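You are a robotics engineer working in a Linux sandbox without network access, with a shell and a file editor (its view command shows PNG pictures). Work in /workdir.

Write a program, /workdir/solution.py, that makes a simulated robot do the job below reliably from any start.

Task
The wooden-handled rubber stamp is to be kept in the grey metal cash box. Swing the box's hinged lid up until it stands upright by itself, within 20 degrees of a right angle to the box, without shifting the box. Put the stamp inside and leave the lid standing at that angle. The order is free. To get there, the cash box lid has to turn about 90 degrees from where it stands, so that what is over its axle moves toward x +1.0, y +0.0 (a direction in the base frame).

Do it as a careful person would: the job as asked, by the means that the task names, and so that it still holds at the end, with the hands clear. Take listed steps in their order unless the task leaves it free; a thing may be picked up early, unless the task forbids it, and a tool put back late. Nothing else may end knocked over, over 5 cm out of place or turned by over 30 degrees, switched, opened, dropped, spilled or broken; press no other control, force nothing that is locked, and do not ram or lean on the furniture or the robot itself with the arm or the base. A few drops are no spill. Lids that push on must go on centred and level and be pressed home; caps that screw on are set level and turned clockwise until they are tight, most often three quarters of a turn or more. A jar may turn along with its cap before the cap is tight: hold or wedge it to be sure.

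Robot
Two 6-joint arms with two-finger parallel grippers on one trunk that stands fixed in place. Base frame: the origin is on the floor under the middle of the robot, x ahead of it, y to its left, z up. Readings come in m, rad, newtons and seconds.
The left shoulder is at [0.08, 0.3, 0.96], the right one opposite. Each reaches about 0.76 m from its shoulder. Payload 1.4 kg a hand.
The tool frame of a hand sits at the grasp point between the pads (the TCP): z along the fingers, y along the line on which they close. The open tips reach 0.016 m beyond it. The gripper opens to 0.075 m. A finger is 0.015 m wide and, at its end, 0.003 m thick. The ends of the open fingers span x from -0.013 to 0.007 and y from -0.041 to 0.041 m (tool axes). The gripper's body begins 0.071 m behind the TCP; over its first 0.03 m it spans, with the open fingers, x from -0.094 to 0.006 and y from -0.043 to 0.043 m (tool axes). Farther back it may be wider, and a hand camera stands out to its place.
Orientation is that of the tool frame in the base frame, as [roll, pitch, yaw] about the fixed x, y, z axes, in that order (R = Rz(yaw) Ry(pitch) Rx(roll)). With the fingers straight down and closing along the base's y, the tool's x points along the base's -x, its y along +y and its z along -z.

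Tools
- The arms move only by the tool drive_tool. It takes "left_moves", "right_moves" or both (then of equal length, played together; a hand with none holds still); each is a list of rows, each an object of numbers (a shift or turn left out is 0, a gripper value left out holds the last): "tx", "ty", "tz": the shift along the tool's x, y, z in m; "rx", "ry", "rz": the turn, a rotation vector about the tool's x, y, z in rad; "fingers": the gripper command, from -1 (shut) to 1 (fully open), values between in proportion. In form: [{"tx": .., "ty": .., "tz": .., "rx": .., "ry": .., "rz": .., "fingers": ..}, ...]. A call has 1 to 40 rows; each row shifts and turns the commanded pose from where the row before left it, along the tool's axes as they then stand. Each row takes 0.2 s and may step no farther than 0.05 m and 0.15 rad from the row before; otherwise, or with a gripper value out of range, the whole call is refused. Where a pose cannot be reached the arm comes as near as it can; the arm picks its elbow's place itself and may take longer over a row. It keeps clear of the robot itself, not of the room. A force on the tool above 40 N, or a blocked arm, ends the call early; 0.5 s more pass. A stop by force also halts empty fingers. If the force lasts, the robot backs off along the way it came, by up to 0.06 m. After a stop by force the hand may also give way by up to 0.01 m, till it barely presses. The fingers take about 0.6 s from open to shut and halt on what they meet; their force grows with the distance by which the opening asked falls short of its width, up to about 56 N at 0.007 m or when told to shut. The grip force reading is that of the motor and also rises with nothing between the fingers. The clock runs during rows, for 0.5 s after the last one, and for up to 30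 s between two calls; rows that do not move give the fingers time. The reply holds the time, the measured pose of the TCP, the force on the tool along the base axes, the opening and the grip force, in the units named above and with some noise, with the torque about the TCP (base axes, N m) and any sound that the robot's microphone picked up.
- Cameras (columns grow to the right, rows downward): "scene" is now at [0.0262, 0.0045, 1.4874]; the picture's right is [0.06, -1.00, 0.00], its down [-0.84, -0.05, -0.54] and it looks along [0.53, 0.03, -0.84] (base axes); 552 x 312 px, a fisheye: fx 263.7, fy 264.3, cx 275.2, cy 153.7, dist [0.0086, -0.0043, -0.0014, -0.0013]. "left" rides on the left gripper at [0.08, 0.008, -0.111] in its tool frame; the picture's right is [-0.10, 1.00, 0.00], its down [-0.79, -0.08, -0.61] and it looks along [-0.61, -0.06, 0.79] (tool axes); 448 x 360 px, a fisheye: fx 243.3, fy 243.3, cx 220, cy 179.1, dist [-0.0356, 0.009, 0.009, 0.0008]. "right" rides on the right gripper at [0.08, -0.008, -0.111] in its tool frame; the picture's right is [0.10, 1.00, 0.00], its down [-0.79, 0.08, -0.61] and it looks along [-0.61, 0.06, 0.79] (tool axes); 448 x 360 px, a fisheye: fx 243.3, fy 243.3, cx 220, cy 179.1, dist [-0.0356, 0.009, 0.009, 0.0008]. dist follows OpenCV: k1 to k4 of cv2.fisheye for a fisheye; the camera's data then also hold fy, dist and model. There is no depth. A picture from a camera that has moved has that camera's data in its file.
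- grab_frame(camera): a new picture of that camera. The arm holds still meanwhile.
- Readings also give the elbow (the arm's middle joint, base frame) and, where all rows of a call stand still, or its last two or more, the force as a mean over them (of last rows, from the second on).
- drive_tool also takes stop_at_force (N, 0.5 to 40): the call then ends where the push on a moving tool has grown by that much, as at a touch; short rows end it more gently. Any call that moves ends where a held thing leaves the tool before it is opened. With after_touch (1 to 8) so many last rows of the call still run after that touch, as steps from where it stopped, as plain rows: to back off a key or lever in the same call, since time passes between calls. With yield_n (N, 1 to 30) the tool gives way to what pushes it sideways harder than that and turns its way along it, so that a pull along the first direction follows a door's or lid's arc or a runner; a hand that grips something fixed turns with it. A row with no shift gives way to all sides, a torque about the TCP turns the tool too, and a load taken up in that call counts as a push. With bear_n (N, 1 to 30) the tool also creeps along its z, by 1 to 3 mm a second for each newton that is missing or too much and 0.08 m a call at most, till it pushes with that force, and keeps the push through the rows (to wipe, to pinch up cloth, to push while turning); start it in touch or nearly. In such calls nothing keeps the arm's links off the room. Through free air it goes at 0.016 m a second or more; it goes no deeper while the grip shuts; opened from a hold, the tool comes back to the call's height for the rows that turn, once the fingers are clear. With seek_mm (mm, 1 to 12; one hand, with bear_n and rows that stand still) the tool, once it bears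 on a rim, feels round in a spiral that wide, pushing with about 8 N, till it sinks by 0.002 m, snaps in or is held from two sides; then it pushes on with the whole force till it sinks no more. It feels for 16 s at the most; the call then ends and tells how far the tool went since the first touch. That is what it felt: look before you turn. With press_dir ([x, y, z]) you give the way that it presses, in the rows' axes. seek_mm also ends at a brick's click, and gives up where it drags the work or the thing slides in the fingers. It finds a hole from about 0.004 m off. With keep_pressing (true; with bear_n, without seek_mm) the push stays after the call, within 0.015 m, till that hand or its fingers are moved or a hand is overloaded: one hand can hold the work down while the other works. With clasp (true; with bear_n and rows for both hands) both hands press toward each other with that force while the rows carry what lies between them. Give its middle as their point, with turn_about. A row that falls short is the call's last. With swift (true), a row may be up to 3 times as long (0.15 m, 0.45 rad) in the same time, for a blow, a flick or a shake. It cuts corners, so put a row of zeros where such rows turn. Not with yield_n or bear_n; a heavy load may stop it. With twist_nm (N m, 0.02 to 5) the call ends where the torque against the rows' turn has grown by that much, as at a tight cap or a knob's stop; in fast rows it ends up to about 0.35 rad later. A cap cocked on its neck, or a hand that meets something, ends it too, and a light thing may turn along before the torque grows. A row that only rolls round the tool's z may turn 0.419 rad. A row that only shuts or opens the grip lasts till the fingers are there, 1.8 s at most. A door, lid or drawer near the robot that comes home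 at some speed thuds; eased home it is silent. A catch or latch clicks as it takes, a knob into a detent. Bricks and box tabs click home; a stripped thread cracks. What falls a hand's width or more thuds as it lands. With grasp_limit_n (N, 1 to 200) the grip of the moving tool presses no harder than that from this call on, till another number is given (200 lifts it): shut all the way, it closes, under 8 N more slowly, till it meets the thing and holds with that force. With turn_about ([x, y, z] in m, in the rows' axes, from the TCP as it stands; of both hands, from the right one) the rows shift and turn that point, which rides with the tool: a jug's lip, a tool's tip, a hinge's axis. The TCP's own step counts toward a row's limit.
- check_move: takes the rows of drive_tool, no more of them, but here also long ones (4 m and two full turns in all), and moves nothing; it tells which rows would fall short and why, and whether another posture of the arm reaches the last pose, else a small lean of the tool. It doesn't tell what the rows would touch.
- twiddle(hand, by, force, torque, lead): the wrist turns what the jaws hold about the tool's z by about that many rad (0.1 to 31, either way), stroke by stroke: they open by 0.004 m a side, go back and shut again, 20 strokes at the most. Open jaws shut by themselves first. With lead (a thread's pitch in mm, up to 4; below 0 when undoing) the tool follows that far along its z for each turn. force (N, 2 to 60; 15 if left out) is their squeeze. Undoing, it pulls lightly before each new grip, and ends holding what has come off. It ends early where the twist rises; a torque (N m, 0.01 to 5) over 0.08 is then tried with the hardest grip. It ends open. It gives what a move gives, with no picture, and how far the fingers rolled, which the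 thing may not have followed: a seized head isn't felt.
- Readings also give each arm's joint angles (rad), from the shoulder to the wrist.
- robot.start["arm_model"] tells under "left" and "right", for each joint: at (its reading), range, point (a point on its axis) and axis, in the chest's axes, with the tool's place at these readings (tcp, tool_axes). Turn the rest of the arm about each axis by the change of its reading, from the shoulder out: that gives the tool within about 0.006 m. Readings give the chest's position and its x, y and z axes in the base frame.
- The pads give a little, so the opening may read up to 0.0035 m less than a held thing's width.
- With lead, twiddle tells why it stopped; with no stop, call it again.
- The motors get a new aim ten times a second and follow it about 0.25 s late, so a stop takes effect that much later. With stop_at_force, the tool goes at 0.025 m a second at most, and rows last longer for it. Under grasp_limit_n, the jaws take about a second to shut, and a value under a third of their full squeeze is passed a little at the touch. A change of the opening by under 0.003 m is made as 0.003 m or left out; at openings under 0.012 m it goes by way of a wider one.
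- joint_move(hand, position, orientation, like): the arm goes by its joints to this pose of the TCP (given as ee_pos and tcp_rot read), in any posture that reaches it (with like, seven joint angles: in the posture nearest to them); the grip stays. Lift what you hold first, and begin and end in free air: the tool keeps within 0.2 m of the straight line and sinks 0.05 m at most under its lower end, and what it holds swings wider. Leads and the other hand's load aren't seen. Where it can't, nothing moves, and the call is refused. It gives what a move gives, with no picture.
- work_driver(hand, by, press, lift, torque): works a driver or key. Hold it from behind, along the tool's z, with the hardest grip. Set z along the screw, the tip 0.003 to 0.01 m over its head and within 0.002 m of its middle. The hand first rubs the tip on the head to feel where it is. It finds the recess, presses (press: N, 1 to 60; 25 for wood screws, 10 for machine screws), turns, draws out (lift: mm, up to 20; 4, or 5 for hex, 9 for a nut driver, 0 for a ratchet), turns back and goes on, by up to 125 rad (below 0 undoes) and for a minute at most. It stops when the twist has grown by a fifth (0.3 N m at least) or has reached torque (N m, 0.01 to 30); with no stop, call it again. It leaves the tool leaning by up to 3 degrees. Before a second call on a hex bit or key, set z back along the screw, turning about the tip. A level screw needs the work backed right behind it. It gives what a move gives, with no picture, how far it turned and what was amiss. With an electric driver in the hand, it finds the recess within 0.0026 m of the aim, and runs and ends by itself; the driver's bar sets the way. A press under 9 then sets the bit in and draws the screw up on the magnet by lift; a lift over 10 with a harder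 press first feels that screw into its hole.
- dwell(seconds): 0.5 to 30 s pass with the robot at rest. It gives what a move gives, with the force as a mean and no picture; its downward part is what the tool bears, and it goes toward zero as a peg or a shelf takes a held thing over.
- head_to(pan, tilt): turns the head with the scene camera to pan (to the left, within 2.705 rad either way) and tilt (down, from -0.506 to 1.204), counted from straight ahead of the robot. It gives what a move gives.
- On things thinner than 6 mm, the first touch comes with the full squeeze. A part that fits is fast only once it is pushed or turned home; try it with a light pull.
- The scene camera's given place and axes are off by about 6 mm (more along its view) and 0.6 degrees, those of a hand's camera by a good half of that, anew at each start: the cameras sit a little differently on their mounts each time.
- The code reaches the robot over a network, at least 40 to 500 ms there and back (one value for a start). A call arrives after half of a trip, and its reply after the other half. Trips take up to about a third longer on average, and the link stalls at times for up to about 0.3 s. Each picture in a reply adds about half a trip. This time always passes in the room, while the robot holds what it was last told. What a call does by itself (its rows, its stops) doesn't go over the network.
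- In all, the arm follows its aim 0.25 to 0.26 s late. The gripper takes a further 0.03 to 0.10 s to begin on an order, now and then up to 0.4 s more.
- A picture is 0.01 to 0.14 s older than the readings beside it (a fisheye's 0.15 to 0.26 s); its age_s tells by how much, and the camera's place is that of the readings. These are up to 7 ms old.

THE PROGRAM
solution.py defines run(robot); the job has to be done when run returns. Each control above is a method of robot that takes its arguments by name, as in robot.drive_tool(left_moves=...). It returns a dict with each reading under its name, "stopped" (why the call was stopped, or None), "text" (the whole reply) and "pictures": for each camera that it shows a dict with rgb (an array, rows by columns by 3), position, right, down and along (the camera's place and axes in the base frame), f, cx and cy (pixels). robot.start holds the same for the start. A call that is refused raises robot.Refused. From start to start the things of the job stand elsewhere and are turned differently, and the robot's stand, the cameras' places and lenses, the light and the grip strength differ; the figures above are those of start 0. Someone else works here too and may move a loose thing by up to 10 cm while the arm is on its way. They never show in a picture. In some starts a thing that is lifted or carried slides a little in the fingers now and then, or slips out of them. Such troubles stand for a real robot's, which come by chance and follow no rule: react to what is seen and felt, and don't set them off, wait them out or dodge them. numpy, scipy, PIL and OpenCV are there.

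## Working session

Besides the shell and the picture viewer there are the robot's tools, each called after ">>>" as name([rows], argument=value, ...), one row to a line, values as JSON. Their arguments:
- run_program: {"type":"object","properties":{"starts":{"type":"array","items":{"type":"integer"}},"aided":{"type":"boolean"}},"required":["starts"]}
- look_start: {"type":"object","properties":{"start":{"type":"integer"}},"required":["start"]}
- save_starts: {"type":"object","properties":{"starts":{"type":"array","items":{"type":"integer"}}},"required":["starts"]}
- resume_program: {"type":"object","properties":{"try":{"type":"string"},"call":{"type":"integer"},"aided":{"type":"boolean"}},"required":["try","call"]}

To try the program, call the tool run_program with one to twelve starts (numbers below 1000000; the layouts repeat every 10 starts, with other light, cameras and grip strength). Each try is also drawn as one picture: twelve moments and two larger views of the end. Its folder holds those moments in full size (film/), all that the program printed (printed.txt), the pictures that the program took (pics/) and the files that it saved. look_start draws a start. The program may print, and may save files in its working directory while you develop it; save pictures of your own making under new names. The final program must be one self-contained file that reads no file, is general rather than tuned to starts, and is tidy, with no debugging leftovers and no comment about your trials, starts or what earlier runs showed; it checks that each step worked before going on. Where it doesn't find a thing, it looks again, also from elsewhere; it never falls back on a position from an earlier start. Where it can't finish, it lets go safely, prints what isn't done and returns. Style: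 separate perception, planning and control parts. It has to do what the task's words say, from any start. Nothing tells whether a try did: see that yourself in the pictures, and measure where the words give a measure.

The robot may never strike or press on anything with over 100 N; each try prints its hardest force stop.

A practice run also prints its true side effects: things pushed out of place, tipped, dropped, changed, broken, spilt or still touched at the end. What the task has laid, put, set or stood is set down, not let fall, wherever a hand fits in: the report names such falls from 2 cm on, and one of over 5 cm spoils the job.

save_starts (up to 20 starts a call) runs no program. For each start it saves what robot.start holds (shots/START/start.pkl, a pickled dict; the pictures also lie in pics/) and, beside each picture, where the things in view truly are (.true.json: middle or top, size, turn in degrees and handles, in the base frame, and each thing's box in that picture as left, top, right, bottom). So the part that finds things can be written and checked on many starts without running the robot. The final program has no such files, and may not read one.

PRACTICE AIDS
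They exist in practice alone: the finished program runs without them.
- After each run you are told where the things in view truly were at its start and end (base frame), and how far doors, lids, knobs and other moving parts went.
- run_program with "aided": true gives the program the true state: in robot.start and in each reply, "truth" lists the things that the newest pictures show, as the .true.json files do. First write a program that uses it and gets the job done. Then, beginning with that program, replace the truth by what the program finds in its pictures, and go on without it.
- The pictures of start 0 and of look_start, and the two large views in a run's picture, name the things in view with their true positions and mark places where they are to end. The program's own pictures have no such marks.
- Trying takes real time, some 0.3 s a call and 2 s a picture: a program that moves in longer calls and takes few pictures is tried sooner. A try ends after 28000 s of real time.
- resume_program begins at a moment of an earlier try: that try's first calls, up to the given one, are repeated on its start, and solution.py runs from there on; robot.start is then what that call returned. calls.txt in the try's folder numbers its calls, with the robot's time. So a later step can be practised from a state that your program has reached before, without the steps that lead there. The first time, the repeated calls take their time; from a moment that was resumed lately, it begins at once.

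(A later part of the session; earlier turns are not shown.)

```bash
cd /workdir && cat src/c_fit.py src/d_box.py
```

```text
# =============================================================================
# Perception: pictures, and fitting edge models to them
# =============================================================================

class View:
    """One fisheye picture with its lens and its reported pose."""

    def __init__(self, picture):
        self.rgb = np.asarray(picture["rgb"], np.float32)
        self.grey = self.rgb.mean(axis=2)
        axes = np.array([picture[k] for k in ("right", "down", "along")], float).T
        self.pose = Pose(picture["position"], Rotation.from_matrix(axes).as_matrix())
        self.focal = np.array([picture["f"], picture.get("fy", picture["f"])])
        self.centre = np.array([picture["cx"], picture["cy"]])
        self.lens = np.r_[np.asarray(picture["dist"])[::-1], 1.0]
        self.usable = np.zeros(self.grey.shape, bool)
        self.usable[4:-4, 4:-4] = True

    def pixels(self, points):
        """Pixels of points given in the camera's frame."""
        radius = np.hypot(points[..., 0], points[..., 1]) + 1e-12
        angle = np.arctan2(radius, points[..., 2])
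        scale = angle * np.polyval(self.lens, angle ** 2) / radius
        return points[..., :2] * scale[..., None] * self.focal + self.centre

    def rays(self, pixels):
        """Unit rays, in the camera's frame, through pixels."""
        flat = (np.asarray(pixels, float) - self.centre) / self.focal
        radius = np.linalg.norm(flat, axis=-1, keepdims=True) + 1e-12
        angle = radius
        for _ in range(8):
            angle = radius / np.polyval(self.lens, angle ** 2)
        return np.concatenate([flat * np.sin(angle) / radius, np.cos(angle)], axis=-1)

    def hide(self, points, margin=4):
        """Rules out the part of the picture behind a convex body (camera frame)."""
        shares = np.linspace(0, 1, 5)[:, None, None, None]
        dense = (shares * points[:, None] + (1 - shares) * points).reshape(-1, 3)
        hull = cv2.convexHull(self.pixels(dense).round().astype(np.int32))
        mask = np.zeros(self.grey.shape, np.uint8)
        cv2.fillConvexPoly(mask, hull, 1)
        cv2.polylines(mask, [hull], True, 1, 2 * margin + 1)
        self.usable &= mask == 0

    def line_maps(self):
        """For eight directions, each pixel's distance from a thin bright line across it."""
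        shade = np.log(self.grey + 15)
        row, column = np.mgrid[-9:10, -9:10]
        maps = []
        for angle in np.arange(8) * np.pi / 8:
            across = column * np.cos(angle) + row * np.sin(angle)
            along = row * np.cos(angle) - column * np.sin(angle)
            strips = [np.exp(-(across - offset) ** 2 - (along / 4.5) ** 2) for offset in (-2.5, 0, 2.5)]
            before, on, after = (cv2.filter2D(shade, -1, strip / strip.sum()) for strip in strips)
            line = (on > np.maximum(before, after) - 0.02) & (2 * on > before + after + 0.1)
            maps.append(cv2.distanceTransform(np.uint8(~line), cv2.DIST_L2, 3))
        return np.stack(maps, axis=-1)

    def line_distance(self, pixels, normals):
        direction = np.rint(np.arctan2(normals[..., 1], normals[..., 0]) * 8 / np.pi).astype(int) % 8
        return nearest(self.line_maps, pixels, direction)


def nearest(image, pixels, *layer):
    column = np.clip(np.rint(pixels[..., 0]).astype(int), 0, image.shape[1] - 1)
    row = np.clip(np.rint(pixels[..., 1]).astype(int), 0, image.shape[0] - 1)
    return image[(row, column, *layer)]


def sample(image, pixels):
    return ndimage.map_coordinates(image, [pixels[..., 1], pixels[..., 0]], order=1, mode="nearest")


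DARK_OUTSIDE, ANY_STEP, DARK_LINE, BRIGHT_LINE = range(4)

EDGE = np.dtype([("point", float, 3), ("rival", float, 3), ("along", float, 3), ("out", float, 3),
                 ("facing", float, 3), ("kind", int), ("name", "U12")])


def edge(name, a, b, count, out, kind=DARK_OUTSIDE, facing=(0, 0, 0), rival=(0, 0, 0)):
    """Samples of a straight model edge from a to b, with `out` pointing to its outer side.

    It is seen only from where `facing` points. A parallel edge, offset by `rival`, takes over
    where that one forms the outline.
    """
    samples = np.zeros(count, EDGE)
    samples["point"] = np.linspace(a, b, count)
    samples["along"] = unit(np.subtract(b, a))
    for field, value in dict(rival=rival, out=out, facing=facing, kind=kind, name=name).items():
        samples[field] = value
    return samples


def moved(edges, pose):
    edges = edges.copy()
    edges["point"] = pose(edges["point"])
    for field in ("rival", "along", "out", "facing"):
        edges[field] = edges[field] @ pose.R.T
    return edges


def seen_from(edges, eye):
    """The edges that face an eye, each put where its outline appears from there."""
    edges = edges[np.sum((eye - edges["point"]) * edges["facing"], axis=1) >= 0].copy()
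    out = unit(np.cross(edges["along"], edges["point"] - eye))
    out *= np.sign(np.sum(out * edges["out"], axis=1, keepdims=True))
    overtaken = np.sum(edges["rival"] * out, axis=1, keepdims=True) > 0
    edges["point"] += overtaken * edges["rival"]
    edges["out"] = out
    return edges


def project_edges(view, edges, R, p):
    """Pixels and outward normals of edges, for one pose or a stack of poses."""
    def pixels(points):
        return view.pixels(points @ np.swapaxes(R, -1, -2) + p[..., None, :])
    at = pixels(edges["point"])
    along = unit(pixels(edges["point"] + 1e-4 * edges["along"]) - at)
    normal = np.stack([-along[..., 1], along[..., 0]], axis=-1)
    out = pixels(edges["point"] + 1e-4 * edges["out"]) - at
    return at, normal * np.sign(np.sum(normal * out, axis=-1, keepdims=True))


class Guess:
    """A model's pose in the camera's frame, with the ways in which it may be off.

    Each column of `spread` is a shift and a turn (about `pivot`) of one standard deviation.
    """

    def __init__(self, pose, spread, pivot):
        self.pose, self.spread, self.pivot = pose, np.asarray(spread), np.asarray(pivot, float)
        self.size = self.spread.shape[1]

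    def at(self, state):
        return self.pose.nudged(self.spread @ state, self.pivot)

    def stack(self, states):
        steps = states @ self.spread.T
        R = turn(steps[:, 3:])
        return R @ self.pose.R, R @ (self.pose.p - self.pivot) + self.pivot + steps[:, :3]


def spread(shift, angle, axes=np.eye(3)):
    """Independent errors along and about the given axes."""
    sizes = np.r_[np.ones(3) * shift, np.ones(3) * angle]
    return (np.kron(np.eye(2), axes) * sizes)[:, sizes > 0]


def edge_response(kind, inner, middle, outer):
    """How much three brightness values across an edge look like its kind."""
    return np.select(
        [kind == DARK_OUTSIDE, kind == ANY_STEP, kind == DARK_LINE],
        [inner - outer, np.abs(inner - outer), inner + outer - 2 * middle],
        2 * middle - inner - outer)


def edge_match(view, edges, guess, states, blur):
    """For each state, how well the edges match the picture within `blur` pixels (1 at best)."""
    shade = np.log(cv2.GaussianBlur(view.grey, (0, 0), 0.6 * blur) + 15)
    edges = seen_from(edges, guess.at(states.mean(axis=0)).inv.p)
    if blur > 3:
        edges = edges[edges["kind"] != DARK_LINE]
    at, normal = project_edges(view, edges, *guess.stack(states))
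    across = [nearest(shade, at + k * blur * normal) for k in (-1, 0, 1)]
    match = np.tanh(edge_response(edges["kind"], *across) / 0.35)
    thin = edges["kind"] == BRIGHT_LINE
    if thin.any():
        match[:, thin] = 1 / (1 + (view.line_distance(at[:, thin], normal[:, thin]) / blur) ** 2)
    return np.where(nearest(view.usable, at), match, 0.3).mean(axis=1)


def search_edges(views, edges, guess, coarsest, random, draws=1000):
    """Coarse to fine random search for the state at which the edges match the pictures."""
    best, cover = np.zeros((1, guess.size)), 1.5 * np.eye(guess.size)
    for blur in np.r_[np.geomspace(coarsest, 1.5, 11), 1.5, 1.5]:
        states = (random.choice(best, draws)
                  + random.multivariate_normal(np.zeros(guess.size), cover, draws))
        score = np.mean([edge_match(view, edges, guess, states, blur) for view in views], axis=0)
        best = states[np.argsort(score - 0.002 * np.sum(states ** 2, axis=1))[-50:]]
        cover = 0.7 * np.cov(best.T) + 0.03 * cover
    return best[-5:].mean(axis=0)


def trace_edges(view, edges, at, normal, reach):
    """Offset in pixels from each expected edge to the one in the picture, and its contrast."""
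    step, half = 0.25, 6
    count = int(reach / step) + half
    across = np.arange(-count, count + 1) * step
    along = np.stack([normal[:, 1], -normal[:, 0]], axis=-1)
    grid = (at[:, None, None] + across[None, :, None, None] * normal[:, None, None]
            + np.arange(-2, 3)[None, None, :, None] * along[:, None, None])
    profile = ndimage.gaussian_filter1d(sample(view.grey, grid).mean(axis=2), 2, axis=1)
    response = edge_response(edges["kind"][:, None], profile[:, :-2 * half],
                             profile[:, half:-half], profile[:, 2 * half:])
    across = across[half:-half]
    peaks = (response >= np.roll(response, 1, 1)) & (response >= np.roll(response, -1, 1))
    peaks[:, [0, -1]] = False
    response = response * peaks / (profile.mean(axis=1, keepdims=True) + 15)
    best = np.argmax(response * np.exp(-0.5 * (across / reach) ** 2), axis=1)
    return across[best], response[np.arange(len(at)), best]


def match_edges(view, edges, pose, reach):
    """The edges in sight, where the picture has them, their normals and the trust in each."""
    edges = seen_from(edges, pose.inv.p)
    at, normal = project_edges(view, edges, pose.R, pose.p)
    keep = nearest(view.usable, at)
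    edges, at, normal = edges[keep], at[keep], normal[keep]
    offset, contrast = trace_edges(view, edges, at, normal, reach)
    return edges, at + offset[:, None] * normal, normal, np.clip((contrast - 0.03) / 0.12, 0, 1)


class EdgeFit:
    """The pose at which a model's edges lie on those of pictures from one camera."""

    def __init__(self, views, edges, guess, state=None, reaches=(4, 3, 2, 2)):
        self.state = np.zeros(guess.size) if state is None else state
        for reach in reaches:
            matches = [match_edges(view, edges, guess.at(self.state), reach) for view in views]
            shown, found, normal, trust = map(np.concatenate, zip(*matches))

            def misses(state):
                at = views[0].pixels(guess.at(state)(shown["point"]))
                return np.sum((at - found) * normal, axis=1)

            for tolerance in (reach, reach / 2, reach / 4):
                weight = np.sqrt(trust / (1 + (misses(self.state) / tolerance) ** 2))
                self.state = least_squares(lambda s: np.r_[weight * misses(s), s], self.state,
                                           method="lm").x
        self.pose = guess.at(self.state)
        self.names = shown["name"]
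        self.hits = (np.abs(misses(self.state)) < 1.0) & (trust > 0.3)
        self.debug = shown, found, normal, trust, misses(self.state)  #DEV

    def support(self, *names):
        """Share of the edges in sight (of these names) that the pictures bear out."""
        hits = self.hits[np.isin(self.names, names)] if names else self.hits
        return hits.sum() / max(len(hits), 6 if names else 40)


def fit_edges(views, edges, guess, coarsest, tries=4):
    """The best of a few searches; a convincing fit ends them early."""
    random = np.random.default_rng(0)
    fits = []
    while len(fits) < tries and not (fits and fits[-1].support() > 0.85):
        fits.append(EdgeFit(views, edges, guess, search_edges(views, edges, guess, coarsest, random)))
    note("fit supports", [f.support() for f in fits])  #DEV
    return max(fits, key=EdgeFit.support)


# =============================================================================
# Perception: the box, its lid and the hand's own fingers
# =============================================================================

def lengthwise(name, x, z, ys, count, *look, **more):
    return edge(name, (x, ys[0], z), (x, ys[1], z), count, np.sign(x) * X, *look, **more)


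def crosswise(name, y, z, count, *look, **more):
    return edge(name, (-0.072, y, z), (0.072, y, z), count, np.sign(y) * Y, *look, **more)


def shut_box_edges():
    """The outline of the shut lid's bright top, the seam below it and the lip."""
    top_x, top_y, top_z, inset, crown = 0.0826, 0.1243, 0.0756, 0.008, 0.0053
    seam_z, lip_top = 0.0535, 0.0639
    edges = [edge("lip", (-BOX_X, -0.028, lip_top), (-BOX_X, 0.028, lip_top), 10, Z, facing=-X)]
    for s in (-1, 1):
        edges += [
            lengthwise("top", s * top_x, top_z, (-0.11, 0.11), 24, rival=(-s * inset, 0, crown)),
            crosswise("top", s * top_y, top_z, 18, rival=(0, -s * inset, crown)),
            edge("seam", (-BOX_X, s * 0.045, seam_z), (-BOX_X, s * 0.115, seam_z), 12, -Z,
                 DARK_LINE, facing=-X),
            edge("seam", (-0.07, s * BOX_Y, seam_z), (0.07, s * BOX_Y, seam_z), 12, -Z,
                 DARK_LINE, facing=s * Y - 0.3 * Z),
            edge("lip", (-0.0875, s * LIP_Y, 0.0615), (-0.0865, s * LIP_Y, 0.0625), 4, s * Y,
                 facing=-X)]
    return np.concatenate(edges)


def tray_edges():
    """The thin bright rim of the open box and the outline of its tapering walls."""
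    rim_x, rim_y, rim_z = 0.0833, 0.1242, 0.0525
    edges = [lengthwise("rim", -rim_x, rim_z, (-0.11, 0.11), 24, BRIGHT_LINE),
             lengthwise("rim", rim_x, rim_z, (-0.045, 0.045), 16, BRIGHT_LINE),
             lengthwise("wall", -BOX_X, rim_z, (-0.105, 0.105), 20, rival=(0.005, 0, -0.048))]
    for s in (-1, 1):
        edges += [lengthwise("rim", rim_x, rim_z, (s * 0.095, s * 0.113), 4, BRIGHT_LINE),
                  crosswise("rim", s * rim_y, rim_z, 18, BRIGHT_LINE),
                  crosswise("wall", s * 0.1262, rim_z, 16, rival=(0, -s * 0.006, -0.048))]
    return np.concatenate(edges)


def raised_lid_edges(angle):
    """The rim and the outline of the lid, seen from its inside."""
    rim_z, skirt = 0.0544, 0.0172 * Z
    edges = [lengthwise("lid", -0.0852, rim_z, (-0.11, 0.11), 16, BRIGHT_LINE)]
    for s in (-1, 1):
        edges += [crosswise("lid", s * 0.1232, rim_z, 14, BRIGHT_LINE),
                  crosswise("lid", s * BOX_Y, rim_z, 14, ANY_STEP, rival=skirt),
                  lengthwise("lid", -0.0833, rim_z, (s * 0.045, s * 0.11), 8, ANY_STEP, rival=skirt)]
    return moved(np.concatenate(edges), lid_at(angle))


def open_finger_edges():
    lines = [((-0.0067, -0.0004, 0.0141), (-0.0517, 0.0022, -0.0359), 14, -Y),
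             ((0.0063, 0.0073, -0.0111), (0.0065, 0.0235, -0.0514), 12, Y),
             ((0.0058, 0.0028, 0.0159), (0.0062, 0.0055, -0.0003), 5, Y),
             ((0.0046, 0.0018, 0.0179), (0.0046, 0.0016, 0.0179), 2, Z)]
    edges = []
    for s, (a, b, count, out) in itertools.product((-1, 1), lines):
        a, b = (np.array([a, b]) + FULL_OPENING / 2 * Y) * (1, s, 1)
        edges.append(edge("finger", a, b, count, out * (1, s, 1), ANY_STEP))
    return np.concatenate(edges)


SHUT_BOX = shut_box_edges()
LID_OUTLINE = SHUT_BOX[SHUT_BOX["name"] == "top"]
OPEN_BOX = np.concatenate([tray_edges(), raised_lid_edges(LID_STOP)])
OPEN_FINGERS = open_finger_edges()

# The part of the table that the arms can serve: least and greatest x and y.
WORK_AREA = np.array([(0.25, -0.48), (0.88, 0.48)])


def level_guess(view, pose, shift, depth, yaw):
    """A guess of a thing that stands level: off sideways, along the line of sight, and in yaw."""
    local = view.pose.inv @ pose
    ways = spread((shift, shift, 0), (0, 0, yaw), view.pose.R.T)
    if depth:
        ways = np.c_[ways, np.r_[depth * unit(local.p), 0, 0, 0]]
    return Guess(local, ways, local.p)


def scan_table(view, edges, height, depth):
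    """The best fit of a model anywhere in the work area, at about this height."""
    anywhere = level_guess(view, Pose(height * Z), 1, 0, 1)
    xs, ys = (np.arange(low, high, 0.02) for low, high in WORK_AREA.T)
    states = corners(xs, ys, np.radians(np.arange(-48, 49, 12)))
    score = edge_match(view, edges[::2], anywhere, states, 6)
    fits = []
    for _ in range(3):
        state = states[np.argmax(score)]
        score[np.linalg.norm((states - state)[:, :2], axis=1) < 0.05] = -1
        guess = level_guess(view, view.pose @ anywhere.at(state), 0.015, depth, 0.12)
        fits.append(fit_edges([view], edges, guess, 5, tries=1))
    return max(fits, key=EdgeFit.support)


def measure_lid(view, box):
    """The angle of the raised lid of a box whose pose is given in the camera's frame."""
    fixed = Guess(box, spread(1, 1), box.p)
    angles = np.linspace(np.radians(45), LID_STOP, 61)
    scores = [edge_match(view, raised_lid_edges(angle), fixed, np.zeros((1, 6)), 1.5)[0]
              for angle in angles]
    return angles[np.argmax(ndimage.gaussian_filter1d(scores, 2))]


def find_box(view, height, depth):
    """The box's pose and its lid's angle in a picture of the whole table, or None."""
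    fit = scan_table(view, OPEN_BOX, height, depth)
    if fit.support() > 0.66 and fit.support("lid") > 0.55:
        return view.pose @ fit.pose, measure_lid(view, fit.pose)
    fit = scan_table(view, LID_OUTLINE, height, depth)
    return (view.pose @ fit.pose, 0.0) if fit.support() > 0.75 else None


def fit_box(view, lid, guess, coarsest):
    """The box's pose in the frame of a hand's camera, or None if it is not there like that."""
    fit = fit_edges([view], OPEN_BOX if lid else SHUT_BOX, guess, coarsest)
    parts = [fit.support("rim")] if lid else [fit.support("top"), fit.support("lip", "seam")]
    note("box parts", parts)  #DEV
    return fit.pose if fit.support() > 0.72 and min(parts) > 0.6 else None


def fit_mount(views, nominal):
    """True pose of a hand camera in the tool frame, from pictures of the open fingers, or None."""
    guess = Guess(nominal.inv, spread((0.003, 0.003, 0.006), 0.007), np.zeros(3))
    fit = fit_edges(views, OPEN_FINGERS, guess, 4, tries=2)
    note("mount support", fit.support(), fit.state)  #DEV
    return fit.pose.inv if fit.support() > 0.55 else None
```

```bash
cd /workdir && cat src/e_stamp.py src/f_plan.py src/g_planlid.py
```

```text
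# =============================================================================
# Perception: the stamp and the coins, by their warm colour
# =============================================================================

def wood_map(view):
    """For each pixel, from 0 to 1, how much of it shows orange wood or copper."""
    rgb = cv2.GaussianBlur(view.rgb, (0, 0), 0.7)
    lit = rgb[view.grey >= np.percentile(view.grey, 30)] + 1
    cast = np.median(lit / lit.mean(axis=1, keepdims=True), axis=0)
    red, green, blue = np.moveaxis(rgb / cast, 2, 0)
    warmth = np.maximum(np.minimum(red - blue, 2.4 * (red - green)), 0)
    purity = ndimage.maximum_filter(warmth / (red + blue + 16), 3)
    share = warmth / (ndimage.maximum_filter(warmth, 5) + 1)
    return np.clip(2 * share - 0.4, 0, 1) * np.clip((purity - 0.13) / 0.1, 0, 1)


def stamp_outline(pose, rays):
    """How far each ray passes outside the stamp's bare wood, below 0 if through it."""
    eye, rays = pose.inv.p, rays @ pose.R
    normals = unit(np.cross(rays[:, None], np.eye(3)))

    def block_outline(low, high, rounding):
        half = (high - low) / 2 - rounding
        slabs = np.abs(normals @ (eye - (low + high) / 2)) - np.abs(normals) @ half
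        return slabs.max(axis=1) - rounding

    balls = HANDLE_CENTRES - eye
    passing = np.sqrt(np.maximum(np.sum(balls ** 2, axis=1) - (rays @ balls.T) ** 2, 0))
    outline = np.minimum((passing - HANDLE_RADII).min(axis=1), block_outline(*BLOCK_WOOD, 0.004))
    if eye[1] < LABEL[0, 1]:
        outline = np.maximum(outline, -block_outline(*LABEL, 0))
    return outline


class WoodFinder:
    """Finds the stamp and the coins in a picture that was taken from a known place."""

    LEAST_OVERLAP = 0.7

    def __init__(self, view, camera, site):
        self.view, self.camera, self.site = view, camera, site
        self.wood = wood_map(view)

    def patches(self, height):
        """Middle and area of each warm patch, supposing that it is at this height."""
        mask = ndimage.binary_opening((self.wood > 0.65) & self.view.usable, np.ones((3, 3)))
        count, _, stats, middles = cv2.connectedComponentsWithStats(np.uint8(mask))
        rays = self.view.rays(middles[1:count]) @ self.camera.R.T
        ranges = (self.camera.p[2] - height) / np.maximum(-rays[:, 2], 0.01)
        areas = stats[1:, cv2.CC_STAT_AREA] * ranges ** 2 / self.view.focal.prod()
        return self.camera.p + rays * ranges[:, None], areas

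    def coins(self):
        """Middles of the coins on the box's floor, in the box frame."""
        middles, areas = self.patches(self.site.box.p[2] + BOX_FLOOR)
        middles = self.site.box.inv(middles)
        on_floor = np.all(np.abs(middles[:, :2]) < BOX_INSIDE, axis=1)
        return middles[on_floor & (areas < 1.3 * np.pi * COIN_RADIUS ** 2)]

    def telling(self, rays, point):
        """Which rays toward a point neither are stopped by the box nor end on a coin."""
        in_box = self.site.box.inv @ self.camera
        spots = in_box(rays * in_box.p[2] / np.maximum(-rays @ in_box.R[2], 0.01)[:, None])
        spots += (in_box.p - spots) * BOX_FLOOR / in_box.p[2]
        from_coins = np.linalg.norm(spots[:, None] - self.site.coins, axis=-1)
        free = np.all(from_coins > COIN_RADIUS + 0.003, axis=1)
        walls = [(Pose(), axis, sign * (BOX_X, BOX_Y)[axis]) for axis in (0, 1) for sign in (-1, 1)]
        for frame, axis, level in walls + [(lid_at(self.site.lid), 2, BOX_RIM)]:
            camera = frame.inv @ in_box
            ahead, heading = level - camera.p[axis], rays @ camera.R[axis]
            if ahead * (camera(point)[axis] - level) > 0:
                hits = camera(rays * (ahead / (heading + 1e-12))[:, None])
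                on_wall = block_distance(hits, (-BOX_X, -BOX_Y, 0), (BOX_X, BOX_Y, BOX_RIM)) < 0.003
                free &= ~on_wall | (ahead * heading < 0)
        return free

    def fit(self, guess, blurs, rays_at_most=1500):
        """Moves the stamp's silhouette onto the wood. Gives their overlap and the stamp's pose."""
        state = np.zeros(guess.size)
        for blur in blurs:
            pose = guess.at(state)
            pixel_size = np.linalg.norm(pose(STAMP_MIDDLE)) / self.view.focal[0]
            margin = 0.004 + 2 * blur + 3 * pixel_size
            softness = np.hypot(0.9 * pixel_size, 1.15 * blur)
            shape = self.view.pixels(pose(STAMP_BODY))
            low, high = shape.min(axis=0) - margin / pixel_size, shape.max(axis=0) + margin / pixel_size
            pitch = max(1.0, np.sqrt(np.prod(high - low) / rays_at_most))
            pixels = np.mgrid[low[0]:high[0]:pitch, low[1]:high[1]:pitch].reshape(2, -1).T
            rays = self.view.rays(pixels)
            keep = (nearest(self.view.usable, pixels) & self.telling(rays, pose(STAMP_MIDDLE))
                    & (stamp_outline(pose, rays) < margin))
            wood = sample(cv2.GaussianBlur(self.wood, (0, 0), blur / pixel_size + 0.1), pixels[keep])
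            rays = rays[keep]

            def cover(state):
                return 0.5 - 0.5 * np.tanh(stamp_outline(guess.at(state), rays) / softness)

            state = least_squares(lambda s: np.r_[3 * (cover(s) - wood), s], state,
                                  method="lm", ftol=1e-3).x
        smallest = 0.0005 / (pitch * pixel_size) ** 2
        both, either = np.minimum(cover(state), wood).sum(), np.maximum(cover(state), wood).sum()
        return both / max(either, smallest), self.camera @ guess.at(state)

    def guess(self, stamp, shift, angle, pivot=STAMP_MIDDLE):
        local = self.camera.inv @ stamp
        return Guess(local, spread(shift, angle, self.camera.R.T), local(pivot))

    def track(self, stamp, shift, angle, pivot=STAMP_MIDDLE):
        """The stamp's pose near an expected one, or None if it is not there."""
        overlap, found = self.fit(self.guess(stamp, shift, angle, pivot), (0.005, 0.002, 0))
        note("track", overlap, 1e3 * (found(KNOB) - stamp(KNOB)), np.degrees(turn_vector(found.R @ stamp.R.T)))  #DEV
        return found if overlap > self.LEAST_OVERLAP else None

    def resting_near(self, middle):
        """The best fit of a stamp that stands or lies about there."""
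        rough = []
        for up, yaw in itertools.product(RESTING_UPS[:4], np.arange(8) * np.pi / 4):
            stamp = pose_with(STAMP_MIDDLE, middle, turn(yaw * Z) @ turn(swing(up, Z)))
            stamp = stamp.shifted((self.site.floor_under(middle) - stamp_bottom(stamp)) * Z)
            rough.append(self.fit(self.guess(stamp, (0.03, 0.03, 0.004), (0, 0, 0.8)),
                                  (0.007, 0.002), 350))
        rough.sort(key=lambda fit: -fit[0])
        fine = [self.fit(self.guess(stamp, 0.004, (0.04, 0.04, 0.3)), (0.002, 0))
                for _, stamp in rough[:5]]
        return max(fine, key=lambda fit: fit[0])

    def search(self):
        """The stamp's pose anywhere on the table within reach, or None."""
        middles, areas = self.patches(self.site.box.p[2] + 0.025)
        likely = (areas > 0.0006) & (areas < 0.006) & (block_distance(middles[:, :2], *WORK_AREA) < 0)
        order = np.argsort(np.abs(np.log(areas[likely] / 0.002)))
        fits = [self.resting_near(middle) for middle in middles[likely][order[:4]]]
        note("search", [f[0] for f in fits], areas[likely] * 1e4)  #DEV
        overlap, found = max(fits, key=lambda fit: fit[0], default=(0, None))
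        return found if overlap > self.LEAST_OVERLAP else None


# =============================================================================
# Planning: reach and ways through free air
# =============================================================================

class Trouble(Exception):
    """A step of the job did not work."""


def tool_turn(heading, tilt, roll=0.0):
    """The tool leaning from straight down toward a heading, then rolled about its fingers."""
    return turn(heading * Z) @ turn(-tilt * Y) @ np.diag([-1.0, 1, -1]) @ turn(roll * Z)


def placed(poses, points):
    return np.array([pose(points) for pose in poses])


class Arm:
    """Kinematics of one arm, for stacks of joint angles.

    `drift` and `twist` tell how far the true tool lies from where the motors read it.
    """

    def __init__(self, start, side):
        model = start["arm_model"][side]
        chest = Pose(start["chest position"], np.transpose(start["chest axes"]))
        limits = np.array(model["range"])
        moving = limits[:, 1] > limits[:, 0]
        self.low, self.high = (limits[moving] + (0.05, -0.05)).T
        self.rest = np.array(model["at"])[moving]
        self.points = chest(model["point"])[moving]
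        self.axes = unit(np.array(model["axis"])[moving] @ chest.R.T)
        self.tool = chest @ Pose(model["tcp"], np.transpose(model["tool_axes"]))
        self.base = self.points[0]
        self.outward = np.sign(self.base[1])
        self.drift, self.twist = np.zeros(3), np.eye(3)

    def heading_to(self, point):
        return np.arctan2(point[1] - self.base[1], point[0] - self.base[0])

    def ahead(self, point):
        return unit((point - self.base) * (1, 1, 0))

    def parking(self, table_height):
        """A pose off to the side, where the hand hides nothing from the head's camera."""
        place = (self.base[0] + 0.24, self.base[1] + self.outward * 0.02, table_height + 0.22)
        return Pose(place, tool_turn(self.outward * 0.1, 0.35))

    def forward(self, angles):
        """Tool positions, rotations and Jacobians."""
        R, p = np.tile(np.eye(3), (len(angles), 1, 1)), np.zeros((len(angles), 3))
        joints = []
        for point, axis, angle in zip(self.points, self.axes, (angles - self.rest).T):
            pivot = R @ point + p
            joints.append((pivot, R @ axis))
            R = R @ turn(angle[:, None] * axis)
            p = pivot - R @ point
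        tcp = R @ self.tool.p + p
        columns = [np.c_[np.cross(axis, tcp - pivot), axis] for pivot, axis in joints]
        return tcp + self.drift, R @ self.tool.R @ self.twist, np.stack(columns, axis=-1)

    def solve(self, poses):
        """Joint angles for tool poses, and whether each pose is reached."""
        places, turns = np.array([t.p for t in poses]), np.array([t.R for t in poses])
        angles = np.tile(self.rest, (len(poses), 1))
        weight = np.array([1, 1, 1, 0.2, 0.2, 0.2])[:, None]
        for _ in range(35):
            p, R, J = self.forward(angles)
            miss = weight * np.c_[places - p, turn_vector(turns @ np.swapaxes(R, 1, 2))][..., None]
            J = weight * J
            Jt = np.swapaxes(J, 1, 2)
            step = np.linalg.solve(Jt @ J + 1e-4 * np.eye(J.shape[2]), Jt @ miss)[..., 0]
            step /= np.maximum(1, np.abs(step).max(axis=1, keepdims=True) / 0.3)
            angles = np.clip(angles + step, self.low, self.high)
        return angles, np.linalg.norm(miss[..., 0], axis=1) < 0.001

    def reaches(self, poses):
        return self.solve(poses)[1]

    def sweep(self, stops):
        """Tool poses on the way through several postures."""
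        legs = [np.linspace(a, b, 2 + int(np.abs(b - a).max() / 0.06))[1:]
                for a, b in zip(stops, stops[1:])]
        return [Pose(p, R) for p, R, _ in zip(*self.forward(np.concatenate(legs)))]


def plan_route(arm, site, body, start, goal, margin):
    """Tool poses from start to goal that keep a body (tool frame) clear of the site."""
    def aside(pose, up, back):
        return pose.shifted(up * Z - back * arm.ahead(pose.p))

    ends = site.clearance(placed([start, goal], body)) - 0.004
    detours = [(0, 0), (0, 0.05), (0.025, 0), (0.04, 0.04), (0.08, 0), (0.08, 0.1), (0.14, 0.03),
               (0.02, 0.12)]
    for first, last in sorted(itertools.product(detours, detours), key=np.sum):
        stops, reached = arm.solve([start, aside(start, *first), aside(goal, *last), goal])
        if not reached[1:].all():
            continue
        route = arm.sweep(stops)
        gone = np.array([[pose.gap(end)[0] for end in (start, goal)] for pose in route])
        needed = np.minimum(margin, (ends + 0.08 * gone).min(axis=1))
        if np.all(site.clearance(placed(route, body)) >= needed):
            note("route", first, last, len(route))  #DEV
            return route
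    raise Trouble("there is no clear way for the hand")


# =============================================================================
# Planning: the lid
# =============================================================================

class LidPlan:
    """Tool poses for lifting the lid by its lip with the lower of the two open fingers.

    The hand lies on its side with its camera outward; the finger works beside the lock.
    """

    START_RADIUS, END_RADIUS = HINGE[0] + BOX_X, 0.145
    END_ANGLE = np.radians(97)

    def __init__(self, arm, box):
        self.box, self.outward = box, arm.outward
        self.tip = FINGERTIP - self.outward * FULL_OPENING / 2 * Y
        self.lane = -self.outward * 0.021
        for tilt, swivel in itertools.product((74, 71, 68, 64, 60), (8, 0, 16, -10)):
            self.tilt, self.swivel = np.radians([tilt, swivel])
            arc = [self.on_arc(angle) for angle in np.linspace(0, self.END_ANGLE + 0.1, 6)]
            if arm.reaches([self.before_wall(0.03, 0.036), self.before_wall(0, 0.04)] + arc).all():
                return
        raise Trouble("the lid is out of reach")

    def pose(self, place, tilt, swivel):
        R = tool_turn(self.outward * swivel, tilt, self.outward * np.pi / 2)
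        return self.box @ pose_with(self.tip, np.asarray(place), R)

    def lookouts(self):
        """Poses from which the hand's camera sees the whole shut box."""
        return [self.pose((-BOX_X - gap, self.outward * side, height), *np.radians([tilt, 12]))
                for gap, side, height, tilt in
                [(0.07, 0, 0.125, 58), (0.08, 0.02, 0.165, 48), (0.05, -0.02, 0.19, 40)]]

    def before_wall(self, gap, height):
        return self.pose((-BOX_X - gap, self.lane, height), self.tilt, self.swivel)

    def on_arc(self, angle, least_radius=0.0):
        """The finger at an angle about the hinge: under the lip at first, later inside the lid."""
        radius = np.interp(angle, np.radians([35, 65]), [self.START_RADIUS, self.END_RADIUS])
        spoke = max(radius, least_radius) * np.array([-np.cos(angle), 0, np.sin(angle)])
        tilt = np.interp(angle, np.radians([10, 70]), [self.tilt, np.radians(82)])
        swivel = np.interp(angle, np.radians([45, 90]), [self.swivel, np.radians(-5)])
        return self.pose(HINGE + spoke + self.lane * Y, tilt, swivel)

    def tip_place(self, tool):
        """The fingertip in the box frame."""
        return self.box.inv(tool(self.tip))

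    def tip_angle(self, tool):
        x, _, z = self.tip_place(tool) - HINGE
        return np.arctan2(z, -x)

    def next_step(self, tool, deeper):
        """Where the finger goes next: up the wall to the lip, then round the hinge.

        While the soft wrist takes up the lid's weight it draws the finger back, so those steps
        lean toward the wall.
        """
        place, angle = self.tip_place(tool), self.tip_angle(tool)
        if angle < np.radians(2.5):
            loaded = place[2] > LIP_UNDERSIDE - 0.003
            return self.before_wall(-0.0013 - deeper if loaded else 0.0005, place[2] + 0.006)
        radius = np.linalg.norm((place - HINGE)[::2])
        return self.on_arc(min(angle + np.radians(7), self.END_ANGLE), radius - 0.006)
```

```bash
cd /workdir && cat src/h_planstamp.py src/j_control.py
```

```text
# =============================================================================
# Planning: taking the stamp and setting it down
# =============================================================================

def shortfall(room, ample, least):
    """A cost: 0 where the room is ample, 1 where it is just enough, infinite below that."""
    return np.where(room < least, np.inf, (np.maximum(ample - room, 0) / (ample - least)) ** 2)


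class Grip(typing.NamedTuple):
    """A way to hold the stamp: one of its points, of some width, at a point between the pads."""

    hold: np.ndarray
    width: float
    pad: np.ndarray
    R: np.ndarray
    tilt: float
    drawback: float

    def tool(self, stamp, back=0.0):
        return pose_with(self.pad + back * Z, stamp(self.hold), self.R)

    def standoff(self, stamp):
        return self.tool(stamp, 0.06).shifted(0.02 * Z)


def stamp_holds():
    """Point, width, closing direction and drawback of each place where the stamp can be held."""
    for around, slant in itertools.product(np.radians(np.arange(0, 360, 12)), (0, -0.4, 0.4)):
        yield KNOB, 0.031, turn(around * Z) @ turn(slant * Y) @ X, 3 * abs(slant)
    for end, sign in itertools.product((-1, 1), (-1, 1)):
        yield np.array([end * 0.023, 0, 0.01]), 0.0205, sign * Z, 0.5
        yield np.array([end * 0.018, 0, 0.01]), 0.031, sign * Y, 0.5


def possible_grips(stamp):
    for hold, width, closing, drawback in stamp_holds():
        closing = stamp.R @ closing
        if abs(closing[2]) > 0.7:
            continue
        across = unit(np.cross(closing, -Z))
        steepest = np.stack([across, closing, np.cross(across, closing)], axis=1)
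        for tilt, depth in itertools.product(np.arange(-60, 66, 5), (0, 0.005, 0.01)):
            R = steepest @ turn(-np.radians(tilt) * Y)
            yield Grip(hold, width, PAD + depth * Z, R, tilt,
                       drawback + 70 * depth + 0.5 * np.radians(tilt - 40) ** 2)


class StampPlan:
    """Chooses how one hand takes the stamp, and where in the box it sets it down."""

    def __init__(self, arm, site, mount):
        self.arm, self.site = arm, site
        housing = housing_points(mount)
        self.housing = np.concatenate([housing, housing[::3] - 0.03 * Z])

    def lookouts(self):
        """Poses from which the hand's camera sees the open box."""
        poses = []
        for x, side, height, tilt in [(-0.08, 0.15, 0.19, 38), (-0.04, 0.08, 0.16, 45),
                                      (-0.1, 0.2, 0.2, 25)]:
            place = self.site.box((x, self.arm.outward * side, height))
            poses.append(Pose(place, tool_turn(self.arm.heading_to(self.site.box.p), np.radians(tilt))))
        return poses

    def strain(self, tools, width):
        """The cost of each tool pose in room, reach and posture, and the opening to use there."""
        farther = [tool.shifted(0.01 * self.arm.ahead(tool.p)) for tool in tools]
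        angles, reached = self.arm.solve(farther)
        lifts_straight = self.arm.reaches([tool.shifted(0.08 * Z) for tool in farther])
        wrist = (angles - (self.arm.low + self.arm.high) / 2)[:, -2:]
        cost = np.where(reached, wrist ** 2 @ (0.5, 0.25) + 0.8 * ~lifts_straight, np.inf)
        opening = np.zeros(len(tools))
        for i in np.flatnonzero(reached):
            cost[i] += shortfall(self.site.clearance(tools[i](self.housing)), 0.025, 0.006)
            if np.isfinite(cost[i]):
                tightness, opening[i] = self.best_opening(tools[i], width[i])
                cost[i] += tightness
        return cost, opening

    def best_opening(self, tool, width):
        options = []
        for play, drawback in ((0.036, 0), (0.026, 0.15), (0.018, 0.4)):
            room = self.site.clearance(tool(finger_points(width + play)))
            options.append((shortfall(room, 0.012, 0.003) + drawback, width + play))
        return min(options)

    def grip(self):
        """Cost, grip and opening of the best way to take the stamp that also gets it into the box."""
        stamp = self.site.stamp
        grips = list(possible_grips(stamp))
        cost, opening = self.strain([g.tool(stamp) for g in grips], [g.width for g in grips])
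        cost += [g.drawback for g in grips]
        emptied = copy.copy(self)
        emptied.site = copy.copy(self.site)
        emptied.site.stamp = None
        best, tried = (np.inf, None, None), set()
        for i in np.argsort(cost):
            if cost[i] >= best[0] or len(tried) > 12:
                break
            if (grips[i].tilt, grips[i].width) in tried:
                continue
            tried.add((grips[i].tilt, grips[i].width))
            total = cost[i] + emptied.set_down(grips[i].tool(stamp), stamp, grips[i].width)[0]
            if total < best[0]:
                best = total, grips[i], opening[i]
        return best

    def spots(self, R):
        """Places on the box's floor for the stamp with this rotation, and what each one costs."""
        box = self.site.box
        body = STAMP_BODY @ R.T @ box.R
        low, high = body.min(axis=0), body.max(axis=0)
        middles = corners(np.arange(-0.06, 0.061, 0.004), np.arange(-0.1, 0.101, 0.004), [0])
        spots = middles - (low + high) / 2 * (1, 1, 0) + (BOX_FLOOR - low[2]) * Z
        from_walls = (BOX_INSIDE - (np.abs(middles) + (high - low) / 2)[:, :2]).min(axis=1)
        coins = (self.site.coins - spots[:, None]) @ box.R.T @ R
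        from_coins = stamp_distance(coins).min(axis=1, initial=1) - COIN_RADIUS
        on_coins = np.minimum(np.maximum(1 - from_coins / 0.012, 0) ** 2, 2)
        return box(spots), 2 * shortfall(from_walls, 0.018, 0.005) + 1.5 * on_coins

    def set_down(self, tool, stamp, width):
        """Cost, tool pose and opening for letting go, for a stamp that is held like this."""
        held = tool.inv @ stamp
        level = levelling(stamp)
        lean = np.linalg.norm(level)
        swept = self.arm.heading_to(self.site.box.p) - self.arm.heading_to(tool.p)
        tools, costs = [], []
        for share, yaw in itertools.product((1, 0.6, 0.3, 0) if lean > 0.06 else (1,),
                                            np.radians(np.arange(-60, 61, 12))):
            R = turn((swept + yaw) * Z) @ turn(share * level) @ stamp.R
            spots, cost = self.spots(R)
            cost += 25 * ((1 - share) * lean) ** 2 + 5 * np.linalg.norm(spots - stamp.p, axis=1)
            for _ in range(8):
                i = np.argmin(cost)
                tools.append(Pose(spots[i], R) @ held.inv)
                costs.append(cost[i])
                cost[np.linalg.norm(spots - spots[i], axis=1) < 0.02] = np.inf
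        strain, opening = self.strain(tools, [width] * len(tools))
        i = np.argmin(strain + costs)
        return strain[i] + costs[i], tools[i], opening[i]

    def over_rim(self, tool, held):
        """The tool raised until the held stamp clears the rim, leaning out if the reach needs it."""
        middle, axis = (tool @ held)(STAMP_MIDDLE), np.cross(self.arm.ahead(tool.p), Z)
        height = self.site.box.p[2] + BOX_RIM + 0.022
        for lean in np.radians(np.arange(0, 25, 3)):
            pose = tool.nudged(np.r_[0, 0, 0, lean * axis], middle)
            pose = pose.shifted((height - stamp_bottom(pose @ held)) * Z)
            if self.arm.reaches([pose.shifted(0.005 * (Z + self.arm.ahead(pose.p)))])[0]:
                return pose
        raise Trouble("the arm cannot lift the stamp over the rim there")


# =============================================================================
# Control: the head and one hand
# =============================================================================

class Head:
    """Brings the site up to date from the head's camera."""

    GAZES = [(0.0, 0.9), (-0.3, 0.8), (0.3, 1.0)]
    TABLE_HEIGHTS = (0.76, 0.86, 0.66)

    def __init__(self, robot, site):
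        self.robot, self.site = robot, site

    def look(self, pan, tilt):
        self.robot.head_to(pan=pan, tilt=tilt)
        self.robot.dwell(seconds=0.5)
        view = View(self.robot.grab_frame(camera="scene")["pictures"]["scene"])
        keep(view, side="scene")  #DEV
        return view

    def see_box(self, view):
        site = self.site
        heights, depth = (self.TABLE_HEIGHTS, 0.06) if site.box is None else ([site.box.p[2]], 0.005)
        for height in heights:
            found = find_box(view, height, depth)
            if found is not None:
                site.box, site.lid = found
                note("box", site.box.p, np.degrees(site.box.yaw), np.degrees(site.lid))  #DEV
                return True
        return False

    def survey(self):
        """Finds the box, its lid's angle, the coins and the stamp, looking around if need be."""
        site, box_seen = self.site, False
        site.stamp = None
        for gaze in self.GAZES:
            view = self.look(*gaze)
            if self.see_box(view):
                box_seen = True
                finder = WoodFinder(view, view.pose, site)
                if site.lid_stands:
                    site.add_coins(finder.coins())
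                site.stamp = finder.search()
                if site.stamp is not None:
                    note("stamp", site.stamp.p, site.stamp.R[2], "coins", site.coins[:, :2].ravel())  #DEV
                    return
        if not box_seen:
            raise Trouble("the box is not to be seen")


class Hand:
    """Drives one hand and keeps track of where it truly is.

    Three poses differ on this soft arm: `aim` is commanded, `read` is what the motors report
    and `pose` is that reading corrected by what the hand's camera saw of the box.
    """

    def __init__(self, robot, side, site):
        self.robot, self.side, self.site = robot, side, site
        self.arm = Arm(robot.start, side)
        self.take(robot.start)
        self.aim = self.read
        self.parked, self.calibrated = True, False
        self.finger_views = []
        self.mount = self.read.inv @ self.grab().pose

    def take(self, reply):
        R = Rotation.from_euler("xyz", reply[self.side + "_tcp_rot"]).as_matrix()
        self.read = Pose(reply[self.side + "_ee_pos"], R)
        self.opening = reply[self.side + "_opening"]
        self.reply = reply  #DEV

    @property
    def pose(self):
        return Pose(self.read.p + self.arm.drift, self.read.R @ self.arm.twist)

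    @property
    def camera(self):
        return self.pose @ self.mount

    def as_read(self, pose):
        return Pose(pose.p - self.arm.drift, pose.R @ self.arm.twist.T)

    def grab(self):
        picture = self.robot.grab_frame(camera=self.side)["pictures"][self.side]
        if not self.calibrated and self.opening > FULL_OPENING - 0.001:
            self.finger_views.append(View(picture))
        return View(picture)

    def look(self):
        """A picture of the hand's camera in which the hand itself is ruled out."""
        view = self.grab()
        if not self.calibrated and len(self.finger_views) > 1:
            mount = fit_mount(self.finger_views[-3:], self.mount)
            if mount is not None:
                self.mount, self.calibrated = mount, True
        for body in (finger_body(self.opening, -1), finger_body(self.opening, 1),
                     PALM_BODY, WRIST_BODY):
            view.hide(self.mount.inv(body))
        keep(view, side=self.side, pose=self.pose, read=self.read, mount=self.mount, opening=self.opening, truth=self.reply.get("truth"), box=self.site.box, stamp=self.site.stamp, coins=self.site.coins)  #DEV
        return view

    def fit_box(self, view, near):
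        shift, angle, coarsest = (0.004, 0.014, 3) if near else (0.014, 0.06, 8)
        guess = Guess(self.camera.inv @ self.site.box, spread(shift, angle), self.mount.inv.p)
        return fit_box(view, self.site.lid, guess, coarsest)

    def locate(self, view, near=True):
        """Corrects the hand's pose by where the box appears. Tells whether the box was seen."""
        box = (near and self.fit_box(view, near=True)) or self.fit_box(view, near=False)
        if box is not None:
            pose = self.site.box @ box.inv @ self.mount.inv
            self.arm.drift, self.arm.twist = pose.p - self.read.p, self.read.R.T @ pose.R
            note("locate", self.arm.drift * 1e3, np.degrees(turn_vector(self.arm.twist)))  #DEV
        return box is not None

    def locate_from(self, lookouts):
        """Goes from lookout to lookout until both the fingers and the box have been seen."""
        if self.opening < FULL_OPENING - 0.001:
            self.set_fingers(FULL_OPENING)
        for lookout in itertools.compress(lookouts, self.arm.reaches(lookouts)):
            self.travel(lookout)
            if self.locate(self.look(), near=False) and self.calibrated:
                return
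        raise Trouble(f"the {self.side} hand does not see the box where it was")

    def send(self, rows):
        for first in range(0, len(rows), 40):
            reply = self.robot.drive_tool(**{self.side + "_moves": rows[first:first + 40]})
            self.take(reply)
            trace(self)  #DEV
            if reply["stopped"]:
                self.aim = self.read
                raise Trouble(f"the {self.side} hand was stopped: {reply['stopped']}")

    def drive(self, aims, stride):
        """Moves the aim through poses, by `stride` metres a row at most, then lets it rest."""
        rows = []
        for goal in aims:
            start = self.aim
            distance, angle = start.gap(goal)
            count = max(1, int(np.ceil(max(distance / stride, angle / (4 * stride)))))
            for share in np.arange(1, count + 1) / count:
                step = self.aim.inv @ start.toward(goal, share)
                values = np.r_[step.p, turn_vector(step.R)].tolist()
                rows.append(dict(zip(("tx", "ty", "tz", "rx", "ry", "rz"), values)))
                self.aim = start.toward(goal, share)
        self.parked = False
        self.send(rows + [{"tx": 0.0}])

    def move(self, poses, stride):
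        self.drive([self.as_read(pose) for pose in poses], stride)

    def move_on(self, goal, point, stride=0.008):
        """Moves the aim by what a point of the tool lacks to its goal; the arm's lag carries over."""
        R = self.as_read(goal).R
        self.drive([pose_with(point, self.aim(point) + goal(point) - self.pose(point), R)], stride)

    def travel(self, goal, held=None):
        """Goes to a pose through free air, slowly if the stamp is held."""
        body = [finger_points(self.opening), housing_points(self.mount)]
        margin, stride = 0.03, 0.035
        if held is not None:
            body.append(held(STAMP_BODY))
            margin, stride = 0.017, 0.02
        self.move(plan_route(self.arm, self.site, np.concatenate(body), self.pose, goal, margin), stride)

    def park(self):
        if not self.parked:
            self.travel(self.arm.parking(self.site.box.p[2]))
            self.parked = True

    def set_fingers(self, opening):
        self.send([{"fingers": float(2 * opening / FULL_OPENING - 1)}] * 3)
```

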